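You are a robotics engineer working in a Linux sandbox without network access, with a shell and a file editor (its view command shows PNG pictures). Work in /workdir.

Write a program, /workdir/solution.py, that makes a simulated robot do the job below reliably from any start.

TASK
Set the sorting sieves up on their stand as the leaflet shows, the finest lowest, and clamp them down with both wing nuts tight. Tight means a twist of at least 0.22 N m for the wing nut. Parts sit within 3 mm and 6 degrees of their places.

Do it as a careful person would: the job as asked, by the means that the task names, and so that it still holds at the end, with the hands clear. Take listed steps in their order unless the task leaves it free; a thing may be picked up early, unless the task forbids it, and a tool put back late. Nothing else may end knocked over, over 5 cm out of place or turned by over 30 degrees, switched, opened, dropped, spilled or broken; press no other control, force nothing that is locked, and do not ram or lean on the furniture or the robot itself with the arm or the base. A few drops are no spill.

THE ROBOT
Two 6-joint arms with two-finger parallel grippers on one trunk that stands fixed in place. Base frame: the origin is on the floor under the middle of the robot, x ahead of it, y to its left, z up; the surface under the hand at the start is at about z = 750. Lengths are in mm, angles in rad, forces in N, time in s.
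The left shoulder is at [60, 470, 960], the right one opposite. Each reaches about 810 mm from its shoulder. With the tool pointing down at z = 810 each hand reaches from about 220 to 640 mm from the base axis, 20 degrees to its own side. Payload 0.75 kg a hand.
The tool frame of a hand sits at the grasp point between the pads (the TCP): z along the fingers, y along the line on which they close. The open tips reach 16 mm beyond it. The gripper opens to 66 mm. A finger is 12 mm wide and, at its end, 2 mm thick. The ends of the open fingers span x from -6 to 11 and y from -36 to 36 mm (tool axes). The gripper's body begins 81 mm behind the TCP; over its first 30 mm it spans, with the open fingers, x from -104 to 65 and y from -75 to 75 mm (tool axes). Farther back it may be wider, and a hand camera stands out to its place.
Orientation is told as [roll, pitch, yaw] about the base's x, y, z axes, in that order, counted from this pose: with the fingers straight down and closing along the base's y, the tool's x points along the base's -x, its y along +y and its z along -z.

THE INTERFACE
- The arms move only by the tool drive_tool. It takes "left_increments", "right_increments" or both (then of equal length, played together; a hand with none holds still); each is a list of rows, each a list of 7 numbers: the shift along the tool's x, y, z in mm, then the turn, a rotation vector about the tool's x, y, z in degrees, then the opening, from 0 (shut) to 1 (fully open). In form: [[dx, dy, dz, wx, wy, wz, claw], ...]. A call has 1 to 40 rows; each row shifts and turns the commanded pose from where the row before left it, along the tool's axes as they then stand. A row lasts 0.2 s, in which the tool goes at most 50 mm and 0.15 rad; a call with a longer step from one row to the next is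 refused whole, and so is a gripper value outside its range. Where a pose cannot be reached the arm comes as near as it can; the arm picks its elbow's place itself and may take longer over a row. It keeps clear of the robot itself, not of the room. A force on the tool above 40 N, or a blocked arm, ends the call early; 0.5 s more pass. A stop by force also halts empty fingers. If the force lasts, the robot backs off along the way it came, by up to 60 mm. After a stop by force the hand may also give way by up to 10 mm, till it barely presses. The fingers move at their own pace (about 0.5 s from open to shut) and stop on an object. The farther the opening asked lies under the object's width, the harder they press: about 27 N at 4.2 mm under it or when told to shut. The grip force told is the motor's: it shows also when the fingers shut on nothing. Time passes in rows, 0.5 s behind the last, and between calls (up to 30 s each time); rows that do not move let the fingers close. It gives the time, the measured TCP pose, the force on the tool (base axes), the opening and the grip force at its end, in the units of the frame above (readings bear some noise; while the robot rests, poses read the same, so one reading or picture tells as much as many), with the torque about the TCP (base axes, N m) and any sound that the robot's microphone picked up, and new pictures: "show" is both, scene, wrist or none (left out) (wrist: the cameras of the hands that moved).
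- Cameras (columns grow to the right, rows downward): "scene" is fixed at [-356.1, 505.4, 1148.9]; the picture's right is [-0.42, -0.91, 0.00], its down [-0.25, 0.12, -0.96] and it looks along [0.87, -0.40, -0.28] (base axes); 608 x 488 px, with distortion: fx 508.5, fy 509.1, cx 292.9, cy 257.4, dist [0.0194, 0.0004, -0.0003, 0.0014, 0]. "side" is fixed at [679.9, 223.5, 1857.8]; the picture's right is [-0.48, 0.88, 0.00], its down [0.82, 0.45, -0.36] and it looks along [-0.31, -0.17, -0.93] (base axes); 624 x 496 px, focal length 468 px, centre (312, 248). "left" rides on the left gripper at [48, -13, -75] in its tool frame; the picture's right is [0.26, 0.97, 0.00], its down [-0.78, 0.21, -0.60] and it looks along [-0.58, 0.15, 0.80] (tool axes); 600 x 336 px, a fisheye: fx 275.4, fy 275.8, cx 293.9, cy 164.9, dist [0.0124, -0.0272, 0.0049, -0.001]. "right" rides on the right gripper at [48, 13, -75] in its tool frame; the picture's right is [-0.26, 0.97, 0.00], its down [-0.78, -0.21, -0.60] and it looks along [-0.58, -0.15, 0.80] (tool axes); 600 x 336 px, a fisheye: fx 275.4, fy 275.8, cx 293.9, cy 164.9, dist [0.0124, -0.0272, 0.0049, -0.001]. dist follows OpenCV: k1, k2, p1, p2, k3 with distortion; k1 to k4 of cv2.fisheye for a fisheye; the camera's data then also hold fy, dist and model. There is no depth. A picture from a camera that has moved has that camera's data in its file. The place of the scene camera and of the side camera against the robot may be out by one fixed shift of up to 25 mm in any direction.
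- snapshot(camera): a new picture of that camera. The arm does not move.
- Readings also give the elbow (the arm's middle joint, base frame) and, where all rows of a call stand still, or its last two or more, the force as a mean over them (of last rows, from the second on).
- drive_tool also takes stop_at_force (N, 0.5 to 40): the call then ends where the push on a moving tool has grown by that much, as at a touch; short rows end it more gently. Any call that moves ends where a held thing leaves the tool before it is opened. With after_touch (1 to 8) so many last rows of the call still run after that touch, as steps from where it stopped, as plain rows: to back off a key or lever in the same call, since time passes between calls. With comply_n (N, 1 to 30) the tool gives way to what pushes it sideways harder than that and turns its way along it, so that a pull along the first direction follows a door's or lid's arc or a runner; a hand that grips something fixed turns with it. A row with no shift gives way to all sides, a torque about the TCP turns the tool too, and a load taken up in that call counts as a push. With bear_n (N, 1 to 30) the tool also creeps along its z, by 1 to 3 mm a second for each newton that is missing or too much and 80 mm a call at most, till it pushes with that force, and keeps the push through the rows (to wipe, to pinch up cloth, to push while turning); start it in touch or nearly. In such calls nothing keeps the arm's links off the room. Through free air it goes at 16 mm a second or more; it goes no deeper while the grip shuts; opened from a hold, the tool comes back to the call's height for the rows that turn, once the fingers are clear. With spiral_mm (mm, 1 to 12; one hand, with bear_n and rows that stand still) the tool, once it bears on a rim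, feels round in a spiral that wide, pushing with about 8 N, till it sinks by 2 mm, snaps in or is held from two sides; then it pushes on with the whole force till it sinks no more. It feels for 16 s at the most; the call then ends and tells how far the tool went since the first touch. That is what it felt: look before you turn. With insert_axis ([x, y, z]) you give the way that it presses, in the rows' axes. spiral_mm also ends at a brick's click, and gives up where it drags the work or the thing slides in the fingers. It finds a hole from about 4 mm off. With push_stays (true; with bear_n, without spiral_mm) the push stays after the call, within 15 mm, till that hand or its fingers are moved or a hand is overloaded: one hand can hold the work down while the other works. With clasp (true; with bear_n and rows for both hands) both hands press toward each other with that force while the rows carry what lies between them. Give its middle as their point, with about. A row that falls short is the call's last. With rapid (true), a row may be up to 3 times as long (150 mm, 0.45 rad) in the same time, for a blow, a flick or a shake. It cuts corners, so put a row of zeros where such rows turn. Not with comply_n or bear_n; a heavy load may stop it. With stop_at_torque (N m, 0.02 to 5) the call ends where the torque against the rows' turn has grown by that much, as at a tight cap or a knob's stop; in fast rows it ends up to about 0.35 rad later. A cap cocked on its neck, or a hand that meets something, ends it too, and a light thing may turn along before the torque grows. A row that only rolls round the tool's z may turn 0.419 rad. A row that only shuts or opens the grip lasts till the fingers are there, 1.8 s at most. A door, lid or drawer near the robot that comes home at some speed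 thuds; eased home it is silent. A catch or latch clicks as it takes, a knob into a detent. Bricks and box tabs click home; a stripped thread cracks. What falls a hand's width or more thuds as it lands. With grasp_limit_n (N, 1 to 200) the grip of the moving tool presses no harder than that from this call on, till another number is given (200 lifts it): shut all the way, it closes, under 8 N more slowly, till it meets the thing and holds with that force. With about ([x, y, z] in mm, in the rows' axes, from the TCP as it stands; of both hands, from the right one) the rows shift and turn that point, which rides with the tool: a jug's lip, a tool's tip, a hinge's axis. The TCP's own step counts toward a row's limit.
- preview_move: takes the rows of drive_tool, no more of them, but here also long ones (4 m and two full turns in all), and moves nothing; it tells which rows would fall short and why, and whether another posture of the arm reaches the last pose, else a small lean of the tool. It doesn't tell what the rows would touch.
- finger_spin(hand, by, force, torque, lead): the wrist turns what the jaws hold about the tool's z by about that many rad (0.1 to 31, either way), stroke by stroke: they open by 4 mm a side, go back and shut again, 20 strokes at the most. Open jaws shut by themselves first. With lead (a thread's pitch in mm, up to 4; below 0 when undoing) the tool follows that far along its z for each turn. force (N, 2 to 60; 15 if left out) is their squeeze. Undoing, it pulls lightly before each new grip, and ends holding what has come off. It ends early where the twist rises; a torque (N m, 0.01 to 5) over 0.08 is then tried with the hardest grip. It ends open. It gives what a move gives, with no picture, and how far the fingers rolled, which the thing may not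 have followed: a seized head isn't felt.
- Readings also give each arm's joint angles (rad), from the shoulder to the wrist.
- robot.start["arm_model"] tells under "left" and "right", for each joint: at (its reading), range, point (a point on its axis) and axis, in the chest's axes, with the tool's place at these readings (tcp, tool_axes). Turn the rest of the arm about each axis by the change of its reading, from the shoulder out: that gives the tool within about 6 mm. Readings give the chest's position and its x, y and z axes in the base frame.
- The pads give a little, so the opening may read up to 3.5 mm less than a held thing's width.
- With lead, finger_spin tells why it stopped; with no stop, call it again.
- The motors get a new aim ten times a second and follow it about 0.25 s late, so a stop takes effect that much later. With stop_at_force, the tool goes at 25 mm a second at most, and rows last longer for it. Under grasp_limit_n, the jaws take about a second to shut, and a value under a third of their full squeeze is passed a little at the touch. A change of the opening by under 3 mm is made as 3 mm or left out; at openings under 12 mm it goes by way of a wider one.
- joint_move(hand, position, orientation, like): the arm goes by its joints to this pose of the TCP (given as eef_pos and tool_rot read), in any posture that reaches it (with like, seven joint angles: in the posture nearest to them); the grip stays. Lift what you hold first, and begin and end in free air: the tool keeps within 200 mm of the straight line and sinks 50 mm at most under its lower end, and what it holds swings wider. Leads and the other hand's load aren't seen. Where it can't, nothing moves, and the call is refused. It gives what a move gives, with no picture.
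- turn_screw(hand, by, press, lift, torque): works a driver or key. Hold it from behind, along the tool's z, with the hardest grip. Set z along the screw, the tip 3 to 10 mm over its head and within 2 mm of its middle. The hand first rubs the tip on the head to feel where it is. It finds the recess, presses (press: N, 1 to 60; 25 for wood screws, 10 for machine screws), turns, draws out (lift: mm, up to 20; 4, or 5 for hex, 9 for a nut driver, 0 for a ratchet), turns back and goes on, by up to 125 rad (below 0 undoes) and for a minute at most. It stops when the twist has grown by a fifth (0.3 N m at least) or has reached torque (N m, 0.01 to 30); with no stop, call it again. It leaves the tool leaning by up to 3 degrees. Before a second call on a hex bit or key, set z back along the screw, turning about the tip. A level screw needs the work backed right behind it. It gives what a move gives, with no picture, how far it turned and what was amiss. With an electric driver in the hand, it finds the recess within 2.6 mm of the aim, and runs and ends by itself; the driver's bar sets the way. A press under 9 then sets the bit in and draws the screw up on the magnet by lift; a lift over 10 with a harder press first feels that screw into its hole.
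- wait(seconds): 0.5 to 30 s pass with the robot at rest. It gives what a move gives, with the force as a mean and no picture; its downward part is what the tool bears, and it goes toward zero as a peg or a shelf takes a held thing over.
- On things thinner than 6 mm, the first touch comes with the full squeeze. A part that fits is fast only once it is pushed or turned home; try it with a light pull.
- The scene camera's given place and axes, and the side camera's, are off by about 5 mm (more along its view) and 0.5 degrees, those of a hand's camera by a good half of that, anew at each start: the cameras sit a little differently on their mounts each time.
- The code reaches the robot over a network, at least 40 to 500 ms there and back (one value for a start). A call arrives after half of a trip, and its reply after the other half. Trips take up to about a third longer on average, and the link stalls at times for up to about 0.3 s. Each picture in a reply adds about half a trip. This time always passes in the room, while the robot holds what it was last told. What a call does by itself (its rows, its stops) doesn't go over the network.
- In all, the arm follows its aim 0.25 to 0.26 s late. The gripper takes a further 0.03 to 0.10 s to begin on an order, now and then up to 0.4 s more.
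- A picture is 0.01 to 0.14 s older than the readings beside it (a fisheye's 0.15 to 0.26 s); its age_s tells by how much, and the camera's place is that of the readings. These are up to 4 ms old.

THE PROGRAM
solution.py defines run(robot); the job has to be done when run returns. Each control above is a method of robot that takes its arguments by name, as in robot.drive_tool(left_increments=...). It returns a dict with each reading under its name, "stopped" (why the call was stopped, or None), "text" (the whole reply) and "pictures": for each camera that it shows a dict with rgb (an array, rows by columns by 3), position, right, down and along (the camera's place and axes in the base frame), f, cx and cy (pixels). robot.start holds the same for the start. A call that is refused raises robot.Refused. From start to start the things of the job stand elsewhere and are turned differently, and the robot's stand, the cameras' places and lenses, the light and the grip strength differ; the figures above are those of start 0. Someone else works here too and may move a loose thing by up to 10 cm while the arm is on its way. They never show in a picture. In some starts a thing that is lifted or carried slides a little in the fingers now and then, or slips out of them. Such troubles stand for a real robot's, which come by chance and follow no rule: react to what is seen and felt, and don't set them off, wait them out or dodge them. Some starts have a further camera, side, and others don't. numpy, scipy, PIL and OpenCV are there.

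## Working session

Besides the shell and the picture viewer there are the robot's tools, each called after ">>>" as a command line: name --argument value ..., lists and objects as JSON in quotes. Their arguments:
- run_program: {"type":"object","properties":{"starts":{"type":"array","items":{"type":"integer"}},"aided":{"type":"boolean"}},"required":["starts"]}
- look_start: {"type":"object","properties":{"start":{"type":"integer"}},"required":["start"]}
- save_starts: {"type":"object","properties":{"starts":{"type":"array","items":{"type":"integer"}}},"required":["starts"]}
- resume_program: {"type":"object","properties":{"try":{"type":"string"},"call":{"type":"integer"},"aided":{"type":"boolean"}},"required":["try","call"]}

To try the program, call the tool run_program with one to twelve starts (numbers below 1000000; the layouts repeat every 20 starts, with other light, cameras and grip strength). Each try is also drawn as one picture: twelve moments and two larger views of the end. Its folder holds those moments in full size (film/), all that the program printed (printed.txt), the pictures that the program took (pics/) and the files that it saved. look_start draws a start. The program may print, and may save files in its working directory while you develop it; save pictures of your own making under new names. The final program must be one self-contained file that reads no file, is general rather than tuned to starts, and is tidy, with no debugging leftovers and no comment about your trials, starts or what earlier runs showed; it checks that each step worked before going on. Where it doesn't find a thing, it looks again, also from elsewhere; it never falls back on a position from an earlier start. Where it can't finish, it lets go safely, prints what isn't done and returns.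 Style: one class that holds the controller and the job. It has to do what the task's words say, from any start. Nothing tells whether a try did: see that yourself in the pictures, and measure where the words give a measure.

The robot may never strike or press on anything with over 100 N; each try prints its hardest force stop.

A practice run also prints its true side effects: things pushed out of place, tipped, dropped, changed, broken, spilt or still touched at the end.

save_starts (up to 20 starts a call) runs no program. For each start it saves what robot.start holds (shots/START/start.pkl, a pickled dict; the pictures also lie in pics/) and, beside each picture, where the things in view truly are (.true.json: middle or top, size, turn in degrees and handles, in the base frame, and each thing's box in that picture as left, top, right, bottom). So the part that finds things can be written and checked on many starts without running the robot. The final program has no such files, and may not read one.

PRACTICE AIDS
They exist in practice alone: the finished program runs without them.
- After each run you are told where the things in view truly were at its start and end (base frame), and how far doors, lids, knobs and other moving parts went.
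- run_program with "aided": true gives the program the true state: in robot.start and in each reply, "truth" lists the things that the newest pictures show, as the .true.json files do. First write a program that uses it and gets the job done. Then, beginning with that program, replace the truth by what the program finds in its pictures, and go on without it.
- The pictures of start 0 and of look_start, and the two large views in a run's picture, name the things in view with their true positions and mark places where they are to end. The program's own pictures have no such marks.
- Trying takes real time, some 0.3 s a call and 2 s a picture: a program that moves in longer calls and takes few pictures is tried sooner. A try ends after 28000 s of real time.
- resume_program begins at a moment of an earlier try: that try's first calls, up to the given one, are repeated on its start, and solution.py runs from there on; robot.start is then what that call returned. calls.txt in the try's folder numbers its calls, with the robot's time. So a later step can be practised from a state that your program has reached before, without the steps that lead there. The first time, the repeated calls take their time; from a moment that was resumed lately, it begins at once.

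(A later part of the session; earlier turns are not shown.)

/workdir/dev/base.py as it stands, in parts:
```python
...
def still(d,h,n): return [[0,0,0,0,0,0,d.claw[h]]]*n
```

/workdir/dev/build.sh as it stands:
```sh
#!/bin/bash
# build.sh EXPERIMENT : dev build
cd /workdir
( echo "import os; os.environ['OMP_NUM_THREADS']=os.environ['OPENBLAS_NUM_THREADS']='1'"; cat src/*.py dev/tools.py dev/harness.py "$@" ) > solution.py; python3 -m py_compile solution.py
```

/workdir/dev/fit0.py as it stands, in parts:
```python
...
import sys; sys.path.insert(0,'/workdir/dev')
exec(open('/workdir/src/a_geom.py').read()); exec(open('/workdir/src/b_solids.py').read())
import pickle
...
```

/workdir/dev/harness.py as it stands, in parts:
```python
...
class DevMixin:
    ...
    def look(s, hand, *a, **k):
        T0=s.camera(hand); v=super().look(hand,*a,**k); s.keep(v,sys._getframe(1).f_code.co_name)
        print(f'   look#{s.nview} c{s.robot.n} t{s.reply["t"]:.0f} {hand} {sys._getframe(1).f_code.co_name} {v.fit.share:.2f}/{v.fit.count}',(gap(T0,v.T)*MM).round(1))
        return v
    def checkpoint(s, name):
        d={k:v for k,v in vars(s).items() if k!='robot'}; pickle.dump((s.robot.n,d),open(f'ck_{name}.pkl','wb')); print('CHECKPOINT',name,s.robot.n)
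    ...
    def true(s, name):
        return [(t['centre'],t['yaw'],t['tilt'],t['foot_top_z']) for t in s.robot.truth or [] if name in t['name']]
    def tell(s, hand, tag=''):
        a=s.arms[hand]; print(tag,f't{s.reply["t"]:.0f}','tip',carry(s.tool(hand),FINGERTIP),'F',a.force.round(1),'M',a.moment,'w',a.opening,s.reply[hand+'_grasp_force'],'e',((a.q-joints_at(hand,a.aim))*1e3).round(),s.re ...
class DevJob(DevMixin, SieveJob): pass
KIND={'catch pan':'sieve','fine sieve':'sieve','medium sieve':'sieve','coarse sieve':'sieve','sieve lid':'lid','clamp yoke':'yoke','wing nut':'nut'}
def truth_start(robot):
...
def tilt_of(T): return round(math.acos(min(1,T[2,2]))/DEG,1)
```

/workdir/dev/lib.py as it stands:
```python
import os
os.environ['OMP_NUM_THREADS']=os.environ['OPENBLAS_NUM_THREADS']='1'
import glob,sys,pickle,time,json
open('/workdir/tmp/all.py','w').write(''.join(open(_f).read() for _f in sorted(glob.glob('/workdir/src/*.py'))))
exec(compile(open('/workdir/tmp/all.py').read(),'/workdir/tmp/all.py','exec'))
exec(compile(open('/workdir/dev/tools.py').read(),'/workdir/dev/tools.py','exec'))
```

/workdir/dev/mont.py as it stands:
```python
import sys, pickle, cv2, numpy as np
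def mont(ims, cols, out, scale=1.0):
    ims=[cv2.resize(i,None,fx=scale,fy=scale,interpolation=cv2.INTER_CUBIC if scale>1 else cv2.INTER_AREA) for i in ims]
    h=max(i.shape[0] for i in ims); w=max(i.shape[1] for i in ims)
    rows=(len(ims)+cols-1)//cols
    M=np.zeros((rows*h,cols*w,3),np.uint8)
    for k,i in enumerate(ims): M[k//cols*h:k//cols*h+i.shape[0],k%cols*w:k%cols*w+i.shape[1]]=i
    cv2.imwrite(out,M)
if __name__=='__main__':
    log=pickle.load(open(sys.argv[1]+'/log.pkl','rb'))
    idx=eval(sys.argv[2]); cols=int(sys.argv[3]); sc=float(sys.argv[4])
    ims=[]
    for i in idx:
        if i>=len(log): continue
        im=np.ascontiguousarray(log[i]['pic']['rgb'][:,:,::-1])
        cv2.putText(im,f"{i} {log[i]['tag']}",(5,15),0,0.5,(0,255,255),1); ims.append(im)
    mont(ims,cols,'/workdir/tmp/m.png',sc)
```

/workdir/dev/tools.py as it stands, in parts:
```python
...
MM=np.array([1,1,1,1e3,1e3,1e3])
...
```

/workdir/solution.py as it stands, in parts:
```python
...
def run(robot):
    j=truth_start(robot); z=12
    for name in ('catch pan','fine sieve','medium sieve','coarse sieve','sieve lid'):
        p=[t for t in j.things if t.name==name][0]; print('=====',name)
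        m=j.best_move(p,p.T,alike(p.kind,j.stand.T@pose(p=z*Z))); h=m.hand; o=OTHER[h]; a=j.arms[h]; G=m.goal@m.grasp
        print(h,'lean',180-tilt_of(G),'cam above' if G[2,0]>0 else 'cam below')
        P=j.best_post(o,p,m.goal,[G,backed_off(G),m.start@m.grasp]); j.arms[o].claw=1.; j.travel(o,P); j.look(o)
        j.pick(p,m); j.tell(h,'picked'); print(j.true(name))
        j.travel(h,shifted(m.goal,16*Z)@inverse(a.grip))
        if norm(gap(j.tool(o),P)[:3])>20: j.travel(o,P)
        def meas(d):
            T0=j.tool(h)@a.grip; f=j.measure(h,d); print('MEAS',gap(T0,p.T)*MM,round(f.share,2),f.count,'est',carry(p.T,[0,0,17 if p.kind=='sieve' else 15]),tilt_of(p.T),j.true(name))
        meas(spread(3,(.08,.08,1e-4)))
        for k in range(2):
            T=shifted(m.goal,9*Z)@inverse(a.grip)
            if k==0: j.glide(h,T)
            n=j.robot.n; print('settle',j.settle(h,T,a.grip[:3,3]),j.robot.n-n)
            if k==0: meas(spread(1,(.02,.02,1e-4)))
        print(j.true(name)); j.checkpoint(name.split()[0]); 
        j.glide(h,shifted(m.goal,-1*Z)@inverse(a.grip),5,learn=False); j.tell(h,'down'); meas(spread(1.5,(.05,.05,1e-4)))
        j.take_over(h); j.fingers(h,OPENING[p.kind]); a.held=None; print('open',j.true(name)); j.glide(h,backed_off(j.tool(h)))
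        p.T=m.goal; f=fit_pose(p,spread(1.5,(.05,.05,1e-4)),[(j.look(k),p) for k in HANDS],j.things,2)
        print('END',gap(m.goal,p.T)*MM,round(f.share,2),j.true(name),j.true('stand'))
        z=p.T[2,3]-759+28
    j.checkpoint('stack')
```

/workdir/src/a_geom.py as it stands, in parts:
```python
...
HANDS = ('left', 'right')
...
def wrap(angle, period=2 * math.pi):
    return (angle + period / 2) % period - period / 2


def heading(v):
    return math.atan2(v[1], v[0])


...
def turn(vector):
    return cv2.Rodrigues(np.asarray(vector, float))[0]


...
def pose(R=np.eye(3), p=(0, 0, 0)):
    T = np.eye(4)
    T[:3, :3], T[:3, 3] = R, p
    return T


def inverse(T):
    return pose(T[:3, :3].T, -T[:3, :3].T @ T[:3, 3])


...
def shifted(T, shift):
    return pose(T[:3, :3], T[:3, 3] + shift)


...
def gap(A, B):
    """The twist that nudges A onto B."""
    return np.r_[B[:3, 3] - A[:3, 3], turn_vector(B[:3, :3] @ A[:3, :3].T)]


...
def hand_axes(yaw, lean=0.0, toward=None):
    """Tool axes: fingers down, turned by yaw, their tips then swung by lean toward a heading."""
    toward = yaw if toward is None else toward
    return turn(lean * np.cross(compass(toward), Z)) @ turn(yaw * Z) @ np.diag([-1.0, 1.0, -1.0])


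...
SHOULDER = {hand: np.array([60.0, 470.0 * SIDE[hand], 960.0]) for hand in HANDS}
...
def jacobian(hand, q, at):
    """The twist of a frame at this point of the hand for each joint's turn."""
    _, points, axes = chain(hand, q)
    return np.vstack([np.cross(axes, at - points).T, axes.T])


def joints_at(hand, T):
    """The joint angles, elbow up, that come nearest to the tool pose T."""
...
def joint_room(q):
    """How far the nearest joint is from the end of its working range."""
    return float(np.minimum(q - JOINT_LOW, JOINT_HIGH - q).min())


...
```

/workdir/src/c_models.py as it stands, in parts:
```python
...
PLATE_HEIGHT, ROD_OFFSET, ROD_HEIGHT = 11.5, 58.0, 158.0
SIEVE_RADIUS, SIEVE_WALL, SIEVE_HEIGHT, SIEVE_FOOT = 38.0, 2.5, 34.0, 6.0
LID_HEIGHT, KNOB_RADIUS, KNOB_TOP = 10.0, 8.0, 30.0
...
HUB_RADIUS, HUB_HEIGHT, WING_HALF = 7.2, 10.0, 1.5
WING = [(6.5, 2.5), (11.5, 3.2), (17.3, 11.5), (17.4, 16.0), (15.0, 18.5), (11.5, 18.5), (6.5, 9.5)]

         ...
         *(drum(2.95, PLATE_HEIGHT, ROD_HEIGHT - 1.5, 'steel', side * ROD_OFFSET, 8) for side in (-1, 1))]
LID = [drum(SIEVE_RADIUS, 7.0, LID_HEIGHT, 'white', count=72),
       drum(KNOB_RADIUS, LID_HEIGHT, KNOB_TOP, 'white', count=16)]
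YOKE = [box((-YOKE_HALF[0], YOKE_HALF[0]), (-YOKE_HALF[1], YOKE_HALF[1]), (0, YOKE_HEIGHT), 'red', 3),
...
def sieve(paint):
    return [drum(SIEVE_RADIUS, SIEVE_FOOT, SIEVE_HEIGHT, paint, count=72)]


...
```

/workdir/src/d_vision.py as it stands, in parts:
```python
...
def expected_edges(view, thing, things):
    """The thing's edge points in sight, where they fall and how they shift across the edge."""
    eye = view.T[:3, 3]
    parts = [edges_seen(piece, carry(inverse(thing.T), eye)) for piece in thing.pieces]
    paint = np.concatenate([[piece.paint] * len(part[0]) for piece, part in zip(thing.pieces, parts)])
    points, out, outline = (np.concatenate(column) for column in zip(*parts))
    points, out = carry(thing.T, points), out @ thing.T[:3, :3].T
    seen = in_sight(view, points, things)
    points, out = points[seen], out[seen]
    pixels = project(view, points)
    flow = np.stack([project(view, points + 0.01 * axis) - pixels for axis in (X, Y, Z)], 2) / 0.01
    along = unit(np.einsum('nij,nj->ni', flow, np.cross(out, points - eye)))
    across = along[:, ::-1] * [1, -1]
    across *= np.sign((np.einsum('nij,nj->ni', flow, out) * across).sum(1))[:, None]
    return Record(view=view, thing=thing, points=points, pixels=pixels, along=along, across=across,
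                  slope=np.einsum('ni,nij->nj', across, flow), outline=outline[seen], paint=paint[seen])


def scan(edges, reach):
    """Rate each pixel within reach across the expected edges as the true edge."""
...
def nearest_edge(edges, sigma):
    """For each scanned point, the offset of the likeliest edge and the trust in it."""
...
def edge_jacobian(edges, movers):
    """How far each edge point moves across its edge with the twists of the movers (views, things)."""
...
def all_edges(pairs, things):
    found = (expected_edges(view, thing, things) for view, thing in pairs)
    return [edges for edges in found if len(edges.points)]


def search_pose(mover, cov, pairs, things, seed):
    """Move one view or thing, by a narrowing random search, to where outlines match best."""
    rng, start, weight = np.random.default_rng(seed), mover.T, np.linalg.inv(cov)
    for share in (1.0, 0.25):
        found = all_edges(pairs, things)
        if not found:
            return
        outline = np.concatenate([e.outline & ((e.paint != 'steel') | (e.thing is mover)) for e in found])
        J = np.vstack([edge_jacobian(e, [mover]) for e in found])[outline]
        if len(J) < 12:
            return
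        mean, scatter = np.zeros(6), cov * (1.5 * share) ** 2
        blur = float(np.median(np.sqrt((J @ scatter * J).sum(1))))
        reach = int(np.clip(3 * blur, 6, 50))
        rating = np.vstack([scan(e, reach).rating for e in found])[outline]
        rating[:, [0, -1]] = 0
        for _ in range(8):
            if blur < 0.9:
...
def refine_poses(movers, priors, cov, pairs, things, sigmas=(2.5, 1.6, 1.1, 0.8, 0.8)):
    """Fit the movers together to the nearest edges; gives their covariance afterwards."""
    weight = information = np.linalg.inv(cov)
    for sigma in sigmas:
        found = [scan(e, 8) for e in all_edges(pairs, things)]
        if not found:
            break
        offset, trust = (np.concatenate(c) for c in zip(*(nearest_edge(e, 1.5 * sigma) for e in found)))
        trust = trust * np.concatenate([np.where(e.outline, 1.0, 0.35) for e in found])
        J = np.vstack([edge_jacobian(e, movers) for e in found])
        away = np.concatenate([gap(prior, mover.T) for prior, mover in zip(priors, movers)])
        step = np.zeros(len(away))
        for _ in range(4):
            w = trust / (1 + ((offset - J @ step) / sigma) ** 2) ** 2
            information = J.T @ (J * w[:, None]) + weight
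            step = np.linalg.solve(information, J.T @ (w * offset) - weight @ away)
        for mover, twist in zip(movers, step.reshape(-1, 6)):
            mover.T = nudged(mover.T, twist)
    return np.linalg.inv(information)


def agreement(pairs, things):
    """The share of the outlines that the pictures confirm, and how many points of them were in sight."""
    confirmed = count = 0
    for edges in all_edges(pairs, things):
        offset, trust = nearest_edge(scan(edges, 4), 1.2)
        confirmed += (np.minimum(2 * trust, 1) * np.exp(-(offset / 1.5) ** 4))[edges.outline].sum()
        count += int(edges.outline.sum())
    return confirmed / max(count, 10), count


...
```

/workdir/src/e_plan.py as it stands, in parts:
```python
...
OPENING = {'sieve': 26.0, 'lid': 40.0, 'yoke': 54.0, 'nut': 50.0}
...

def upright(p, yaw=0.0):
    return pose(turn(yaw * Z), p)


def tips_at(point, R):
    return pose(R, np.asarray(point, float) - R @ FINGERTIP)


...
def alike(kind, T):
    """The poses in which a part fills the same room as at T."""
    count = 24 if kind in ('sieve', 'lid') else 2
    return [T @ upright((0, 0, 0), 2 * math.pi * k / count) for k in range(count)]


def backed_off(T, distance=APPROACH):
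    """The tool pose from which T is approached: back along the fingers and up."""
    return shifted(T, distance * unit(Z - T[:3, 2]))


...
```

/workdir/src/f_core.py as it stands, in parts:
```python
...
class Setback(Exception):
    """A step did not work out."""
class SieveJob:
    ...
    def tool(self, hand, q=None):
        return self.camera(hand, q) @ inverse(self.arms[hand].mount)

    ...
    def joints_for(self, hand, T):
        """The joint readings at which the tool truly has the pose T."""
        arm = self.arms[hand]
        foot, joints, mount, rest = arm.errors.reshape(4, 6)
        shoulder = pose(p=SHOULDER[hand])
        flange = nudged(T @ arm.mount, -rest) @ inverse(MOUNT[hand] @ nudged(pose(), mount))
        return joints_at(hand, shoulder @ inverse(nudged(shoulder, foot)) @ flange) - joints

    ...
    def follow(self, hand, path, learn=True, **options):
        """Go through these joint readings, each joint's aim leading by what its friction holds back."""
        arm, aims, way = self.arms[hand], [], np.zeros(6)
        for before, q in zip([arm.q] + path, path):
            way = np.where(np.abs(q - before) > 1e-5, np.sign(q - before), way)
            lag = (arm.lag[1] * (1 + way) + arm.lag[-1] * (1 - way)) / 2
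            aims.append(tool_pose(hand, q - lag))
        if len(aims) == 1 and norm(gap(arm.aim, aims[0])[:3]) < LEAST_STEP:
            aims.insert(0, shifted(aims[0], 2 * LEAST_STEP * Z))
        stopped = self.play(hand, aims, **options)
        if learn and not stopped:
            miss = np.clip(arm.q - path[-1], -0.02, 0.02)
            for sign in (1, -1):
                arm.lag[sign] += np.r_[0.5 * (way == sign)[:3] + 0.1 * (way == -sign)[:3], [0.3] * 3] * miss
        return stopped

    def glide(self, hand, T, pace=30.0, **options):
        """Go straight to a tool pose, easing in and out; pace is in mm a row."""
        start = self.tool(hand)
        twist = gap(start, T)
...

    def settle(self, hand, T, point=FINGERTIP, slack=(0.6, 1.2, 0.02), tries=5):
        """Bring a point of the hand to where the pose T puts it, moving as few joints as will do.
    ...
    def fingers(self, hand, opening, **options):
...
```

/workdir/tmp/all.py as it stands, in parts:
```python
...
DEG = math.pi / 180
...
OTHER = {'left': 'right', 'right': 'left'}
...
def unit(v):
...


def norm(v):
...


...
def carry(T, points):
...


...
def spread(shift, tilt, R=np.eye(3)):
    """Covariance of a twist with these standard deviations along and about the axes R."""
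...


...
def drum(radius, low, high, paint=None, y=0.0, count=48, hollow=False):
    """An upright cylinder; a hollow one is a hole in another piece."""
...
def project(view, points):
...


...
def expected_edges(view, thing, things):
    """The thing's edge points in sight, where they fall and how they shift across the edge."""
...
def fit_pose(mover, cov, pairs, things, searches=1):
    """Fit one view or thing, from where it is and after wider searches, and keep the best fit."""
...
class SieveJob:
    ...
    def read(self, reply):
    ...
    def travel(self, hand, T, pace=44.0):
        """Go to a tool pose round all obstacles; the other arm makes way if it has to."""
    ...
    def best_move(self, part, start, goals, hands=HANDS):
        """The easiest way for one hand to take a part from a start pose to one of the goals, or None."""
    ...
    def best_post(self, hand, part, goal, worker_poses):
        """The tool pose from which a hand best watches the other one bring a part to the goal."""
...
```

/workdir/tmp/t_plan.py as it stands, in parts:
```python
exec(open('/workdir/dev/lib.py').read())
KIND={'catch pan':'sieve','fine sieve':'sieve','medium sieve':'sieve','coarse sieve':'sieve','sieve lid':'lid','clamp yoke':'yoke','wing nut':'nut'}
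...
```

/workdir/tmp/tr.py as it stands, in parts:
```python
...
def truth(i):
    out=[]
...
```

View /workdir/tmp/m.png

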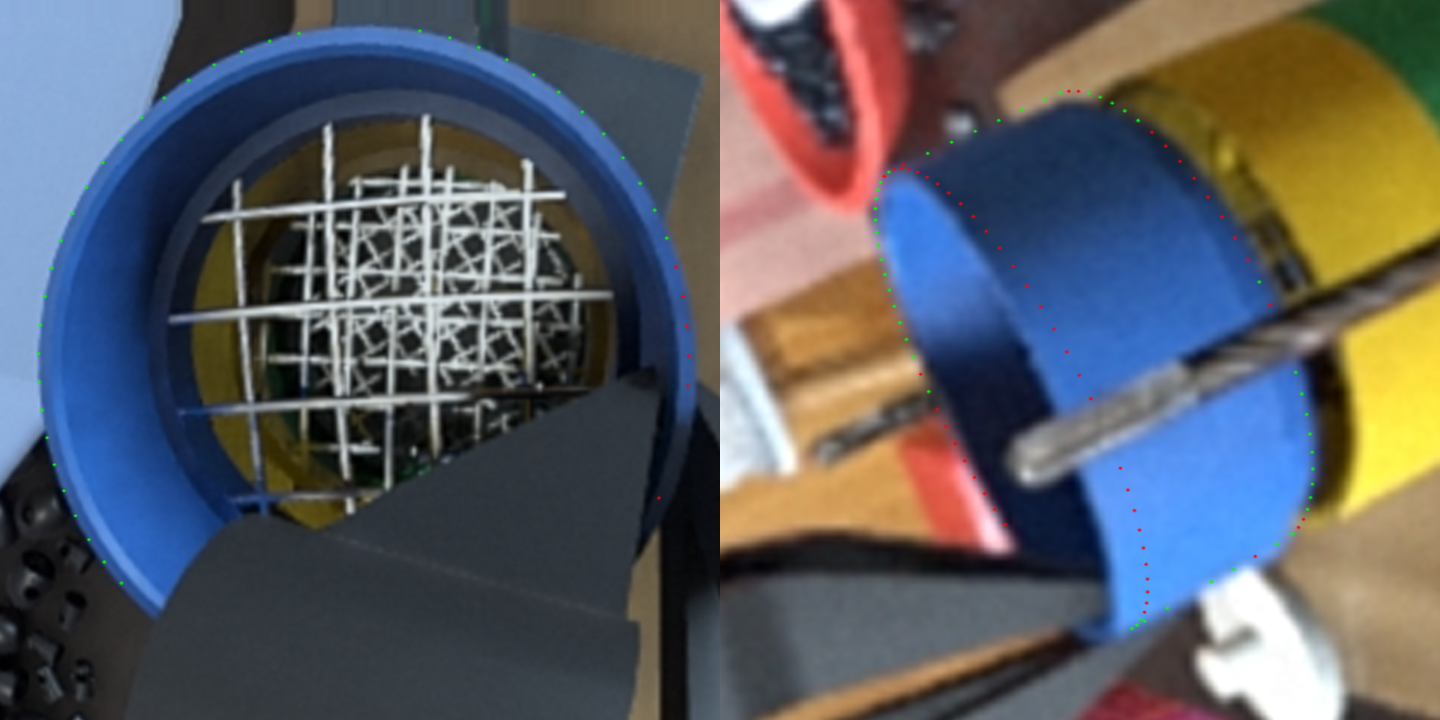

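```bash
cd /workdir && cat >> dev/tools.py <<'EOF'
def load(run,i):
    d=pickle.load(open(glob.glob(f'/workdir/runs/{run}*')[0]+f'/v/{i:03d}.pkl','rb')); d['view'].rgb=d['view'].rgb.astype(np.float32); return d
def elevation(v,p,half=(46,-12,48),s=6):
    """picture resampled on the upright plane through p facing the eye"""
    u=unit(np.cross(Z,v.T[:3,3]-p)); a=np.arange(-half[0],half[0],1/s); b=np.arange(half[2],half[1],-1/s)
    P=p+a[None,:,None]*u+b[:,None,None]*Z; px=project(v,P).astype(np.float32)
    return np.ascontiguousarray(np.clip(cv2.remap(v.rgb,px[...,0],px[...,1],cv2.INTER_CUBIC),0,255).astype(np.uint8)[:,:,::-1])
EOF
cat > tmp/t_m.py <<'EOF'
exec(open('/workdir/dev/lib.py').read())
ims=[]
for run in ('014_start19','014_start8'):
  seen=set()
  for i in range(7,56):
    d=load(run,i); v=d['view']; o=d['arms'][OTHER[v.hand]]
    if d['tag']=='measure' and o.held and o.held.name not in seen:
        seen.add(o.held.name); t=[t for t in d['truth'] if t['name']==o.held.name][0]; p=np.array(t['centre'])-17*Z
        if norm(p-o.held.T[:3,3])>20: continue
        im=elevation(v,p,(46,-22,48),5); e=v.T[:3,3]-p
        cv2.putText(im,f"{run[-2:]} {i} el{math.asin(unit(e)[2])/DEG:.0f} d{norm(e):.0f} tilt{t['tilt']}",(5,15),0,0.5,(0,255,255),1); ims.append(im)
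mont(ims,3,'/workdir/tmp/m.png')
EOF
python3 tmp/t_m.py
```

```text
(no output)
```

View /workdir/tmp/m.png

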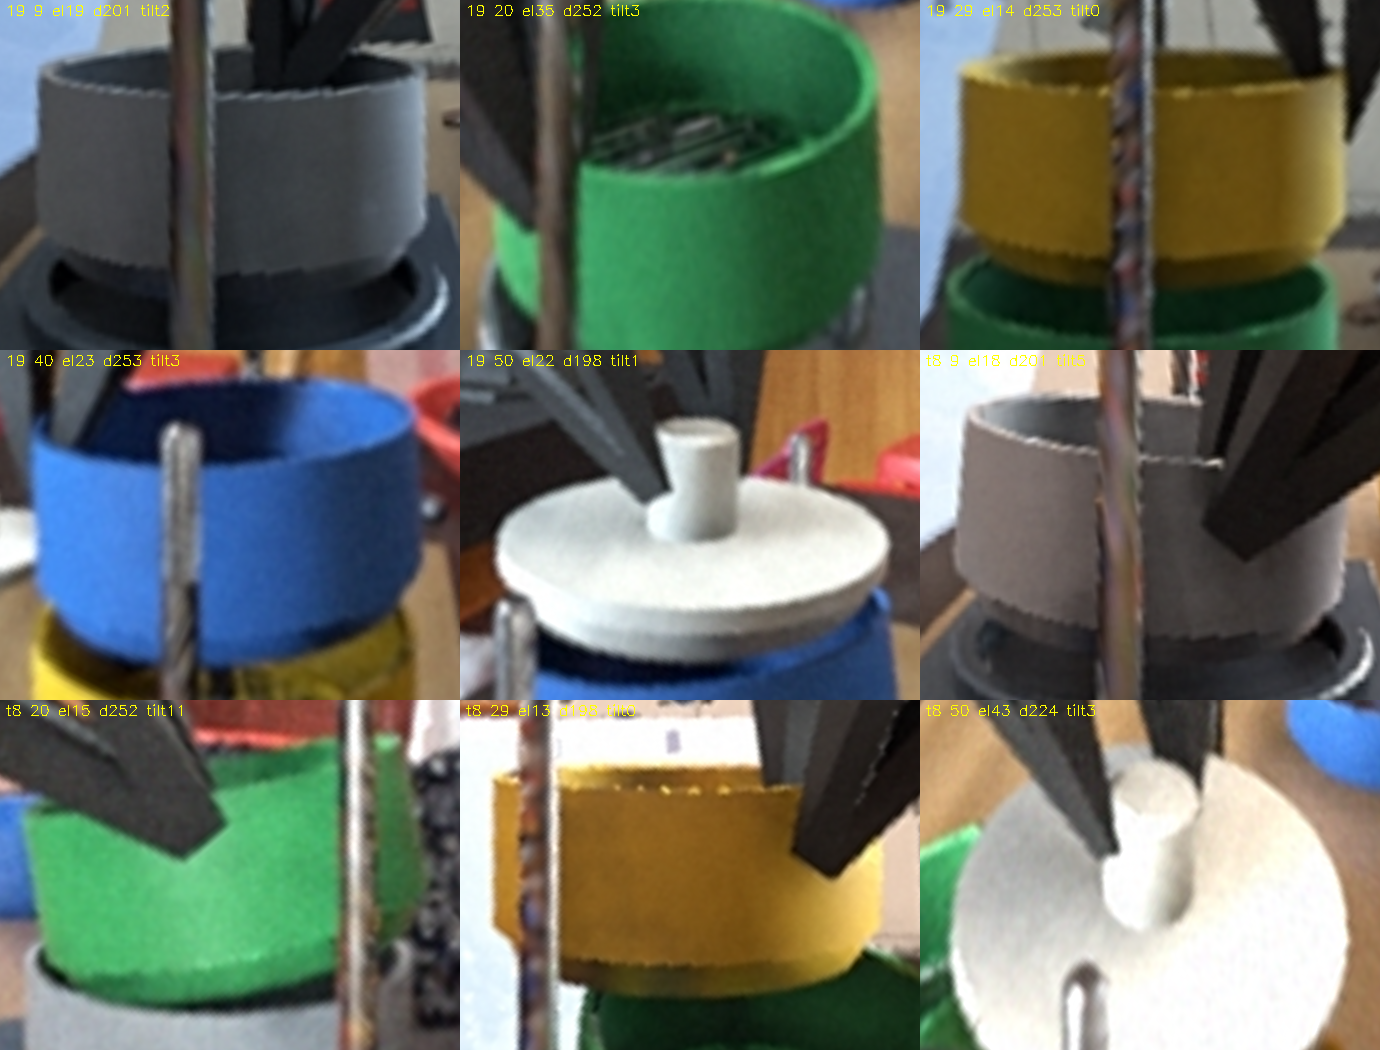

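```bash
cd /workdir && python3 - <<'EOF'
s=open('/workdir/src/c_models.py').read()
s=s.replace("SIEVE_RADIUS, SIEVE_WALL, SIEVE_HEIGHT, SIEVE_FOOT = 38.0, 2.5, 34.0, 6.0","SIEVE_RADIUS, SIEVE_HEIGHT, FOOT_RADIUS, FOOT_HEIGHT = 38.0, 34.3, 34.4, 6.3")
s=s.replace("""LID = [drum(SIEVE_RADIUS, 7.0, LID_HEIGHT, 'white', count=72),
""","""LID = [drum(SIEVE_RADIUS, FOOT_HEIGHT, LID_HEIGHT, 'white', count=72), drum(FOOT_RADIUS, 0, FOOT_HEIGHT + 1, 'grey'),
""")
s=s.replace("    return [drum(SIEVE_RADIUS, SIEVE_FOOT, SIEVE_HEIGHT, paint, count=72)]","    return [drum(SIEVE_RADIUS, FOOT_HEIGHT, SIEVE_HEIGHT, paint, count=72), drum(FOOT_RADIUS, 0, FOOT_HEIGHT + 1, paint)]")
open('/workdir/src/c_models.py','w').write(s)
EOF
cat > tmp/t_m.py <<'EOF'
exec(open('/workdir/dev/lib.py').read())
cases=[]
for run in ('014_start19','014_start8'):
  for i in range(7,56):
    a=load(run,i)
    if a['tag']=='measure' and a['view'].hand=='left':
        b=load(run,i+1); p=[x.held for x in b['arms'].values() if x.held][0]; t=[t for t in b['truth'] if t['name']==p.name][0]
        if norm(t['centre']-p.T[:3,3])<35: cases.append((run,i,[a['view'],b['view']],b['things'],p,t,p.T))
def ev(show=False):
    E=[]
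    for run,i,vs,things,p,t,T0 in cases:
        p.pieces=sieve(p.pieces[0].paint) if p.kind=='sieve' else LID; p.T=T0
        f=fit_pose(p,spread(3,(.08,.08,1e-4)),[(v,p) for v in vs],things,3)
        e=carry(p.T,[0,0,17.2 if p.kind=='sieve' else 15.2])-t['centre']; tl=math.acos(min(1,p.T[2,2]))/DEG
        E.append([*e,tl-t['tilt'],f.share])
        if show: print(run[-2:],i,p.name,e,round(tl,1),t['tilt'],round(f.share,2))
    E=np.array(E); return E.mean(0),E.std(0)
if len(sys.argv)>1:
  for FOOT_RADIUS in (32.5,33.5,34.5,35.5): print(FOOT_RADIUS,ev())
else: print(ev(True))
EOF
python3 tmp/t_m.py 1; python3 tmp/t_m.py
```

```text
32.5 (array([ 0.14,  0.08, -0.17, -0.08,  0.78]), array([0.58, 0.57, 0.72, 1.22, 0.08]))
33.5 (array([ 0.11,  0.07, -0.05, -0.12,  0.78]), array([0.58, 0.57, 0.71, 1.18, 0.08]))
34.5 (array([ 0.07,  0.07,  0.02, -0.15,  0.77]), array([0.59, 0.58, 0.74, 1.16, 0.09]))
35.5 (array([ 0.02,  0.08,  0.12, -0.01,  0.74]), array([0.57, 0.58, 0.7 , 0.8 , 0.1 ]))
19 9 catch pan [-0.29 -0.46  0.5 ] 2.5 2 0.61
19 11 catch pan [ 0.29 -0.63 -0.64] 1.2 1 0.69
19 13 catch pan [-0.2   0.6  -0.56] 2.9 1 0.78
19 19 fine sieve [-0.62  0.19 -0.05] 2.3 3 0.84
19 21 fine sieve [-0.37 -0.26 -0.34] 1.9 2 0.84
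19 23 fine sieve [-0.02  0.48 -0.25] 0.9 1 0.97
19 29 medium sieve [0.14 0.46 1.23] 1.8 0 0.77
19 31 medium sieve [0.21 0.66 1.08] 0.7 2 0.81
19 33 medium sieve [0.44 1.11 0.31] 0.5 2 0.89
19 39 coarse sieve [-1.36  0.29  0.92] 2.5 3 0.79
19 41 coarse sieve [-0.21  0.81  0.2 ] 3.9 4 0.8
19 43 coarse sieve [ 0.8   0.42 -1.57] 0.8 5 0.74
19 49 sieve lid [ 0.52 -0.02  0.91] 1.2 1 0.84
19 51 sieve lid [ 1.43 -1.03  1.16] 1.0 1 0.84
19 53 sieve lid [ 0.89 -0.76  0.66] 0.4 1 0.87
t8 9 catch pan [-0.29  0.14  0.61] 3.8 5 0.67
t8 11 catch pan [-0.41  0.48 -0.37] 0.1 1 0.65
t8 13 catch pan [ 0.17  0.62 -0.45] 1.0 1 0.69
t8 19 fine sieve [-0.9  -0.   -0.26] 10.3 11 0.8
t8 21 fine sieve [ 0.27  0.31 -0.71] 3.9 3 0.91
t8 23 fine sieve [-0.27 -0.17 -0.31] 6.4 7 0.74
t8 29 medium sieve [ 0.36 -0.16 -0.52] 1.1 0 0.64
t8 31 medium sieve [ 0.69  0.51 -0.16] 0.7 0 0.66
t8 33 medium sieve [0.5  0.5  0.06] 1.5 2 0.65
t8 49 sieve lid [ 0.73 -1.29 -0.11] 4.0 3 0.79
t8 51 sieve lid [-0.63 -0.32 -1.64] 1.9 2 0.7
t8 53 sieve lid [ 0.06 -0.59  0.71] 0.8 0 0.76
(array([ 0.07,  0.07,  0.02, -0.15,  0.77]), array([0.59, 0.58, 0.74, 1.16, 0.09]))
```

```bash
cd /workdir && python3 - <<'EOF'
s=open('/workdir/src/d_vision.py').read()
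s=s.replace("""        outline = np.concatenate([e.outline & ((e.paint != 'steel') | (e.thing is mover)) for e in found])
        J = np.vstack([edge_jacobian(e, [mover]) for e in found])[outline]
""","""        telling = np.concatenate([e.outline & (e.paint != 'steel') | (e.thing is mover) for e in found])
        J = np.vstack([edge_jacobian(e, [mover]) for e in found])[telling]
""").replace("for e in found])[outline]\n        rating[:, [0","for e in found])[telling]\n        rating[:, [0")
s=s.replace('''    """The share of the outlines that the pictures confirm, and how many points of them were in sight."""
    confirmed = count = 0
    for edges in all_edges(pairs, things):
        offset, trust = nearest_edge(scan(edges, 4), 1.2)
        confirmed += (np.minimum(2 * trust, 1) * np.exp(-(offset / 1.5) ** 4))[edges.outline].sum()
        count += int(edges.outline.sum())
    return confirmed / max(count, 10), count
''','''    """The share of the edges that the pictures confirm, and how many points of them were in sight."""
    confirmed = count = 0
    for edges in all_edges(pairs, things):
        offset, trust = nearest_edge(scan(edges, 4), 1.2)
        confirmed += edges.weight @ (np.minimum(2 * trust, 1) * np.exp(-(offset / 1.5) ** 4))
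        count += edges.weight.sum()
    return confirmed / max(count, 10), round(count)
''')
s=s.replace("outline=outline[seen], paint=paint[seen])","outline=outline[seen], paint=paint[seen],\n                  weight=np.where(outline[seen], 1.0, 0.35))")
s=s.replace("np.concatenate([np.where(e.outline, 1.0, 0.35) for e in found])","np.concatenate([e.weight for e in found])")
open('/workdir/src/d_vision.py','w').write(s)
s=open('/workdir/src/c_models.py').read()
s=s.replace("38.0, 34.3, 34.4, 6.3","38.0, 34.3, 34.0, 6.3")
open('/workdir/src/c_models.py','w').write(s)
s=open('/workdir/tmp/t_m.py').read()
s=s.replace("        e=carry(","""        if JOINT:
            Ts=[v.T for v in vs]; an=[x for x in things if x is p or norm((x.T-things[1].T)[:2,3])<6 or x is things[0]]
            refine_poses([p]+vs,[p.T]+Ts,block_diag(spread(3,(.08,.08,1e-4)),spread(1,.004),spread(1,.004)),[(v,x) for v in vs for x in an],things,(1.6,1.1,.8,.8))
            f.share=agreement([(v,p) for v in vs],things)[0]
            for v,T in zip(vs,Ts): v.T=T
        e=carry(""")
s=s[:s.index('if len(sys.argv)')]+"for JOINT in (0,1): print(ev(JOINT))\n"
open('/workdir/tmp/t_m.py','w').write(s)
EOF
python3 tmp/t_m.py
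```

```text
(array([ 0.03,  0.08,  0.06, -0.07,  0.76]), array([0.57, 0.58, 0.69, 0.8 , 0.08]))
19 9 catch pan [-0.25 -0.36  0.5 ] 2.7 2 0.64
19 11 catch pan [ 0.1  -0.51 -0.68] 1.4 1 0.7
19 13 catch pan [-0.2   0.52 -0.95] 0.5 1 0.7
19 19 fine sieve [-0.49  0.14 -0.39] 2.3 3 0.82
19 21 fine sieve [-0.4  -0.32 -0.22] 2.0 2 0.84
19 23 fine sieve [ 0.01  0.49 -0.35] 0.8 1 0.95
19 29 medium sieve [-0.16  0.32  0.8 ] 0.6 0 0.82
19 31 medium sieve [0.26 1.02 0.88] 1.2 2 0.81
19 33 medium sieve [0.25 1.37 0.23] 1.4 2 0.88
19 39 coarse sieve [-0.82  0.24  0.87] 3.1 3 0.82
19 41 coarse sieve [-0.06  0.83  0.55] 4.0 4 0.8
19 43 coarse sieve [-0.41  0.39  0.35] 4.8 5 0.76
19 49 sieve lid [0.41 0.02 1.01] 1.0 1 0.82
19 51 sieve lid [ 1.36 -0.76  1.38] 0.8 1 0.83
19 53 sieve lid [ 0.91 -0.72  1.07] 0.4 1 0.86
t8 9 catch pan [-0.3   0.23  0.51] 4.0 5 0.71
t8 11 catch pan [-0.42  0.48 -0.25] 0.6 1 0.68
t8 13 catch pan [ 0.1   0.61 -0.46] 1.0 1 0.68
t8 19 fine sieve [-0.66 -0.07 -0.66] 10.9 11 0.8
t8 21 fine sieve [-0.05  0.36 -0.41] 3.7 3 0.9
t8 23 fine sieve [-0.18 -0.22 -0.16] 6.4 7 0.71
t8 29 medium sieve [-0.15 -0.14 -0.16] 0.6 0 0.69
t8 31 medium sieve [ 0.41  0.51 -0.02] 0.5 0 0.7
t8 33 medium sieve [-0.02  0.53  0.55] 1.6 2 0.69
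t8 49 sieve lid [ 0.43 -1.7   0.15] 2.7 3 0.78
t8 51 sieve lid [-0.75 -0.38 -1.78] 2.0 2 0.71
t8 53 sieve lid [ 0.21 -0.62  0.5 ] 0.2 0 0.77
(array([-0.03,  0.08,  0.11, -0.11,  0.77]), array([0.47, 0.63, 0.7 , 0.46, 0.08]))
```

```bash
cd /workdir && cat > src/d_w.py <<'EOF'
def resting_nuts(spot, ground):
    """The poses in which a nut can rest with its middle over a spot."""
    for yaw in np.arange(0, 360, 15) * DEG:
        for roll in (-NUT_ROCKS, 0.0, NUT_ROCKS):
            R = turn(yaw * Z) @ turn(90 * DEG * X) @ turn(roll * Z)
            yield pose(R, np.r_[spot[:2], ground + HUB_RADIUS] - R @ NUT_MIDDLE)
        if yaw < math.pi:
            yield upright(np.r_[spot[:2], ground], yaw)


def slide_into_place(view, thing, things, reach):
    """Shift a thing along the ground to where its edges match the picture best; gives how well."""
    edges = expected_edges(view, thing, things)
    if len(edges.points) < 20:
        return 0.0
    steps = np.arange(-reach, reach + 0.1, 0.8)
    shifts = np.stack(np.meshgrid(steps, steps, [0.0]), -1).reshape(-1, 3)
    hits = np.rint(shifts @ edges.slope.T).astype(int)
    span = int(np.abs(hits).max())
    score = scan(edges, span).rating[np.arange(len(edges.points)), hits + span] @ edges.weight
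    thing.T = shifted(thing.T, shifts[score.argmax()])
    return score.max() / (edges.weight.sum() + 30)


EOF
python3 - <<'EOF'
s=open('/workdir/src/c_models.py').read()
s=s.replace("WING = [","NUT_MIDDLE, NUT_ROCKS = np.array([0.0, 0.0, 9.25]), 19 * DEG\nWING = [")
open('/workdir/src/c_models.py','w').write(s)
s=open('/workdir/src/e_plan.py').read()
u=s[s.index("def upright"):s.index("def tips_at")]; s=s.replace(u,"")
open('/workdir/src/e_plan.py','w').write(s)
s=open('/workdir/src/a_geom.py').read()
s=s.replace("def inverse(T)",u+"def inverse(T)")
open('/workdir/src/a_geom.py','w').write(s)
s=open('/workdir/src/f_core.py').read()
s=s.replace("""        for before, q in zip([arm.q] + path, path):
""","""        if min(map(joint_room, path)) < min(joint_room(arm.q), 0) - 0.04:
            raise Setback(f'the {hand} arm does not reach that far')
        for before, q in zip([arm.q] + path, path):
""")
open('/workdir/src/f_core.py','w').write(s)
s=open('/workdir/dev/harness.py').read()
s=s.replace("    def checkpoint(s, name):","""    def follow(s, hand, path, *a, **k):
        arm=s.arms[hand]; q0,aim0,t0=arm.q,joints_at(hand,arm.aim),s.reply['t']; r=super().follow(hand,path,*a,**k)
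        pickle.dump(dict(hand=hand,q0=q0,aim0=aim0,path=np.array(path),q=arm.q,aim=joints_at(hand,arm.aim),stopped=r,who=sys._getframe(1).f_code.co_name,learn=k.get('learn',True),force=arm.force,moment=arm.moment,t=s.reply['t'],t0=t0,held=arm.held and arm.held.name,call=s.robot.n),open('follow.pkl','ab'))
        return r
    def checkpoint(s, name):""")
s=s.replace("""        return [(t['centre'],t['yaw'],t['tilt'],t['foot_top_z']) for t in s.robot.truth or [] if name in t['name']]""","""        return [([round(c) for c in t['centre']],round(t['yaw']),t['tilt'],[round(c) for c in t['foot_top_z']]) for t in s.robot.truth or [] if name in t['name']]""")
open('/workdir/dev/harness.py','w').write(s)
EOF
cat > src/i_job.py <<'EOF'

    # ------------------------------------------------------------ fetching a part

    def find_nut(self, nut, spot, ground, views):
        """Try each way a nut can rest near a spot, in the first of the views, and fit the best ones."""
        tried = []
        for nut.T in resting_nuts(spot, ground):
            tried.append((slide_into_place(views[0], nut, self.things, 6), nut.T))
        fits = []
        for _, nut.T in sorted(tried, key=lambda one: -one[0])[:6]:
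            fits.append(fit_pose(nut, doubt_at_rest(nut, 1.5), [(view, nut) for view in views], self.things, 0))
        best = max(fits, key=lambda fit: fit.share * fit.count / (fit.count + 30))
        nut.T = best.T
        return best

    def pick(self, part, move):
        hand, arm = move.hand, self.arms[move.hand]
        spin = inverse(squared(part)) @ move.start
        arm.claw = 1.0
        self.travel(hand, backed_off(move.start @ move.grasp))
        before = part.T
        fit = fit_pose(part, doubt_at_rest(part, 3), [(self.look(hand), part)], self.things, 2)
        print('part', gap(before, part.T), fit.share, fit.count)
        if fit.share < 0.4:
            raise Setback(f'the {part.name} is no longer where it was')
        T = squared(part) @ spin @ move.grasp
        self.fingers(hand, OPENING[part.kind])
        self.glide(hand, backed_off(T, 7), 15)
        self.glide(hand, T, 15)
        self.settle(hand, T, slack=(1.5, 1.5, 0.04), tries=2)
        print('at grasp', gap(T, self.tool(hand)))
        self.fingers(hand, 0)
        arm.held, arm.grip = part, inverse(self.tool(hand)) @ part.T @ spin
        arm.grip[1, 3] = inverse(move.grasp)[1, 3]
        self.glide(hand, backed_off(T, 30), 15)

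    def measure(self, hand, doubt):
        """See with both hands' cameras how the held part sits in the fingers."""
        arm = self.arms[hand]
        part = arm.held
        part.T = prior = self.tool(hand) @ arm.grip
        views = [self.look(one) for one in HANDS]
        fit = fit_pose(part, doubt, [(view, part) for view in views], self.things, 3)
        refine_poses([part] + views, [prior] + [view.T for view in views],
                     block_diag(doubt, spread(1, 0.004), spread(1, 0.004)),
                     list(itertools.product(views, self.anchors + [part])), self.things)
        arm.grip = inverse(self.tool(hand)) @ part.T
        return fit

    def steer(self, hand, T, heights, learn=True):
        """Bring the held part to these heights over T; the waist and the elbow, which stick, stay still."""
        arm, nimble = self.arms[hand], [1, 3, 4, 5]
        here = self.tool(hand) @ arm.grip
        scale = 1 / np.array([0.3, 0.3, 0.3, 0.03, 0.03, 0.005 if arm.held.kind == 'yoke' else 0.1])
        J = jacobian(hand, arm.q, here[:3, 3])[:, nimble] * scale[:, None]
        path = np.tile(arm.q, (len(heights), 1))
        for q, height in zip(path, heights):
            q[nimble] += np.linalg.lstsq(J, gap(here, shifted(T, height * Z)) * scale, rcond=None)[0]
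        self.follow(hand, list(path), learn=learn)
        return gap(T, self.tool(hand) @ arm.grip)
EOF
cat >> src/e_plan.py <<'EOF'
def is_lying(part):
    return abs(part.T[2, 2]) < 0.8


def squared(part):
    """The pose that a part is gripped as: a nut that has rocked onto a wing counts as level."""
    if part.kind == 'nut' and is_lying(part):
        return part.T @ upright((0, 0, 0), wrap(-math.atan2(part.T[2, 0], part.T[2, 1]), math.pi))
    return part.T


def doubt_at_rest(part, shift):
    """The covariance of a resting part's pose."""
    doubt = spread((shift, shift, 0.3), (0.005, 0.005, 0.08 if part.kind in ('yoke', 'nut') else 1e-4))
    return doubt + spread(0, (0, 0, 0.1), part.T[:3, :3]) if part.kind == 'nut' else doubt


def doubt_in_hand(part, shift):
    return spread(shift, np.array([1, 1, 1 if part.kind in ('yoke', 'nut') else 0.01]) * shift / 35, part.T[:3, :3])


EOF
cat > dev/e8.py <<'EOF'
MOUTH={'sieve':6.3,'lid':6.3,'yoke':24,'nut':7.25}; MID={'sieve':17.2,'lid':15.2,'yoke':5,'nut':9.25}
def put(j,p,seat,below):
    name=p.name; print('=====',name)
    goals=alike('lid' if p.kind=='nut' else p.kind,seat)
    m=j.best_move(p,squared(p),goals)
    if not m: print('NO MOVE'); return
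    h=m.hand; o=OTHER[h]; a=j.arms[h]; G=m.goal@m.grasp; mouth=MOUTH[p.kind]
    print(h,'lean',180-tilt_of(G),'cam above' if G[2,0]>0 else 'cam below',j.joints_for(h,G))
    P=j.best_post(o,p,m.goal,[G,backed_off(G),m.start@m.grasp]); j.arms[o].claw=1.; j.travel(o,P); j.look(o)
    def tr(): return sorted(j.true(name),key=lambda t:norm(t[0]-j.tool(h)[:3,3]))[:1]
    j.pick(p,m); j.tell(h,'picked'); print(tr())
    def meas(d):
        T0=j.tool(h)@a.grip; p.T=T0; f=j.measure(h,doubt_in_hand(p,d)); print('MEAS',gap(T0,p.T)*MM,round(f.share,2),f.count,'est',carry(p.T,MID[p.kind]*Z),tilt_of(p.T),tr())
    j.travel(h,shifted(m.goal,(mouth+11)*Z)@inverse(a.grip))
    if norm(gap(j.tool(o),P)[:3])>20: j.travel(o,P)
    meas(3.5); j.checkpoint(f'{j.robot.n}')
    entry=m.goal.copy()
    if below is not None: entry[:2,3]=below.T[:2,3]
    j.glide(h,shifted(entry,(mouth+6)*Z)@inverse(a.grip)); meas(1)
    for k in range(8):
        e=j.steer(h,entry,mouth+np.array([6,6,4,2.5,2.5]))
        e2=j.steer(h,entry,mouth+np.array([1.5,0.5,-.5,-1.5,-2.5,-3.5]),False); print('peck',e*MM,e2*MM,a.force,tr())
        if e2[2]<mouth-2:
            e3=j.steer(h,m.goal,np.linspace(mouth-4,-1,3+int(mouth/4)),False); print('home',e3*MM,a.force); meas(1.5)
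            if p.T[2,3]-m.goal[2,3]<2.5 and tilt_of(p.T)<3: break
            j.steer(h,entry,np.linspace(3,mouth+6,3+int(mouth/4))); meas(1.5)
    j.follow(h,[a.q],learn=False); j.fingers(h,OPENING[p.kind]); a.held=None; print('open',tr()); j.glide(h,backed_off(j.tool(h)))
    p.T=m.goal; f=fit_pose(p,doubt_in_hand(p,1.5),[(j.look(k),p) for k in HANDS],j.things,2)
    print('END',gap(m.goal,p.T)*MM,round(f.share,2),tr(),j.true('stand')); j.anchors.append(p); j.checkpoint(f'{j.robot.n}')
def run(robot):
  try:
    j=truth_start(robot); below=None
    for name,z in (('catch pan',12),('fine sieve',40),('medium sieve',68),('coarse sieve',96),('sieve lid',124),('clamp yoke',134)):
        p=[t for t in j.things if t.name==name][0]
        put(j,p,j.stand.T@pose(p=z*Z),below if z<130 else None); below=p
    for p,side in zip([t for t in j.things if t.name=='wing nut'],(1,-1)):
        c=np.array(p.truth['centre']); h='right' if c[1]<0 else 'left'; j.arms[h].claw=1.
        R=hand_axes(heading(c-SHOULDER[h]),15*DEG); j.travel(h,pose(R,c-R@[-10,0,75])); v=j.look(h)
        f=j.find_nut(p,c,759,[v]); print('NUT',f.share,f.count,carry(p.T,NUT_MIDDLE),heading(p.T[:3,0])/DEG,p.T[2,:3],j.true('wing'))
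        put(j,p,j.stand.T@pose(p=(0,side*58,150.75)),None)
  except Exception: traceback.print_exc(file=sys.stdout)
  print(' '*3000)
EOF
dev/build.sh dev/e8.py
```

```text
(no output)
```

>>> run_program --starts '[19,8]' --aided true

```text
start 19: the program ran to its end; ended at 408 s after 245 calls; force stops 0; side effects: sv nut1 on the floor; picture: runs/015_start19/film.png
truly, at the start (base frame, mm): catch pan middle [480.0, -275.0, 776.0], turned -90.0 degrees; fine sieve middle [375.0, 125.0, 776.0], turned -65.0 degrees; medium sieve middle [335.0, -161.0, 776.0], turned 87.0 degrees; coarse sieve middle [480.0, 235.0, 776.0], turned -15.0 degrees; sieve lid middle [329.0, 253.0, 774.0], turned 100.0 degrees; clamp yoke middle [360.0, -20.0, 764.0], turned -90.0 degrees; wing nut middle [485.0, -160.0, 768.0], turned -90.0 degrees; wing nut middle [393.0, -245.0, 766.0], turned 58.0 degrees; sieve board middle [425.0, -20.0, 754.0], turned -90.0 degrees; sieve stand middle [475.0, -20.0, 838.0], turned -90.0 degrees; cord lock barrel middle [595.0, 61.0, 758.0], turned 119.0 degrees; cord lock plunger middle [583.0, 120.0, 754.0], turned 10.0 degrees; cord lock barrel middle [602.0, 87.0, 758.0], turned -33.0 degrees; cord lock plunger middle [584.0, 142.0, 754.0], turned -132.0 degrees; cord lock barrel middle [608.0, 45.0, 758.0], turned 121.0 degrees; cord lock barrel middle [616.0, 69.0, 758.0], turned 16.0 degrees
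truly, at the end (base frame, mm): catch pan middle [474.0, -20.0, 789.0], turned -49.0 degrees; fine sieve middle [475.0, -20.0, 817.0], turned 37.0 degrees; medium sieve middle [475.0, -20.0, 844.0], turned -79.0 degrees; coarse sieve middle [476.0, -20.0, 872.0], turned 13.0 degrees; sieve lid middle [475.0, -20.0, 898.0], turned -65.0 degrees; clamp yoke middle [476.0, -19.0, 899.0], turned -90.0 degrees; wing nut middle [475.0, 38.0, 919.0], turned -15.0 degrees; wing nut middle [124.0, 259.0, 12.0], turned -61.0 degrees; sieve stand middle [475.0, -20.0, 838.0], turned -90.0 degrees; sieve board middle [425.0, -20.0, 754.0], turned -90.0 degrees; cord lock plunger middle [585.0, 46.0, 754.0], turned -74.0 degrees; cord lock barrel middle [595.0, 61.0, 758.0], turned 119.0 degrees; cord lock barrel middle [608.0, 45.0, 758.0], turned 121.0 degrees; cord lock barrel middle [602.0, 87.0, 758.0], turned -33.0 degrees; cord lock barrel middle [616.0, 69.0, 758.0], turned 16.0 degrees; cord lock barrel middle [631.0, 54.0, 758.0], turned 121.0 degrees

start 8: the program ran to its end; ended at 325 s after 178 calls; force stops 1, the hardest at 40 N; side effects: sv yoke is still touched; sv yoke does not stay where it was left; sv lid does not stay where it was left; picture: runs/015_start8/film.png
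truly, at the start (base frame, mm): catch pan middle [580.0, -275.0, 776.0], turned -90.0 degrees; fine sieve middle [475.0, 125.0, 776.0], turned -65.0 degrees; medium sieve middle [475.0, -170.0, 776.0], turned -40.0 degrees; coarse sieve middle [590.0, 228.0, 776.0], turned 5.0 degrees; sieve lid middle [474.0, 267.0, 774.0], turned 85.0 degrees; clamp yoke middle [460.0, -20.0, 764.0], turned -90.0 degrees; wing nut middle [515.0, -280.0, 766.0], turned -81.0 degrees; wing nut middle [440.0, -300.0, 766.0], turned -81.0 degrees; sieve leaflet middle [665.0, -490.0, 883.0], turned -165.0 degrees; sieve board middle [525.0, -20.0, 754.0], turned -90.0 degrees; sieve stand middle [575.0, -20.0, 838.0], turned -90.0 degrees
truly, at the end (base frame, mm): catch pan middle [570.0, -3.0, 792.0], turned -29.0 degrees; fine sieve middle [569.0, -5.0, 820.0], turned 26.0 degrees; medium sieve middle [570.0, -6.0, 848.0], turned -113.0 degrees; coarse sieve middle [570.0, -7.0, 876.0], turned 33.0 degrees; sieve lid middle [571.0, -8.0, 902.0], turned 146.0 degrees; clamp yoke middle [571.0, -8.0, 909.0], turned -91.0 degrees; wing nut middle [515.0, -277.0, 766.0], turned -81.0 degrees; wing nut middle [440.0, -298.0, 766.0], turned -81.0 degrees; sieve stand middle [571.0, -5.0, 841.0], turned -91.0 degrees; sieve board middle [525.0, -20.0, 754.0], turned -90.0 degrees; cord lock plunger middle [677.0, 62.0, 754.0], turned -98.0 degrees; cord lock plunger middle [685.0, 75.0, 754.0], turned -100.0 degrees; cord lock plunger middle [685.0, 46.0, 754.0], turned -74.0 degrees; cord lock barrel middle [695.0, 61.0, 758.0], turned 119.0 degrees; cord lock plunger middle [686.0, 96.0, 754.0], turned 163.0 degrees; cord lock barrel middle [702.0, 87.0, 758.0], turned -33.0 degrees
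```

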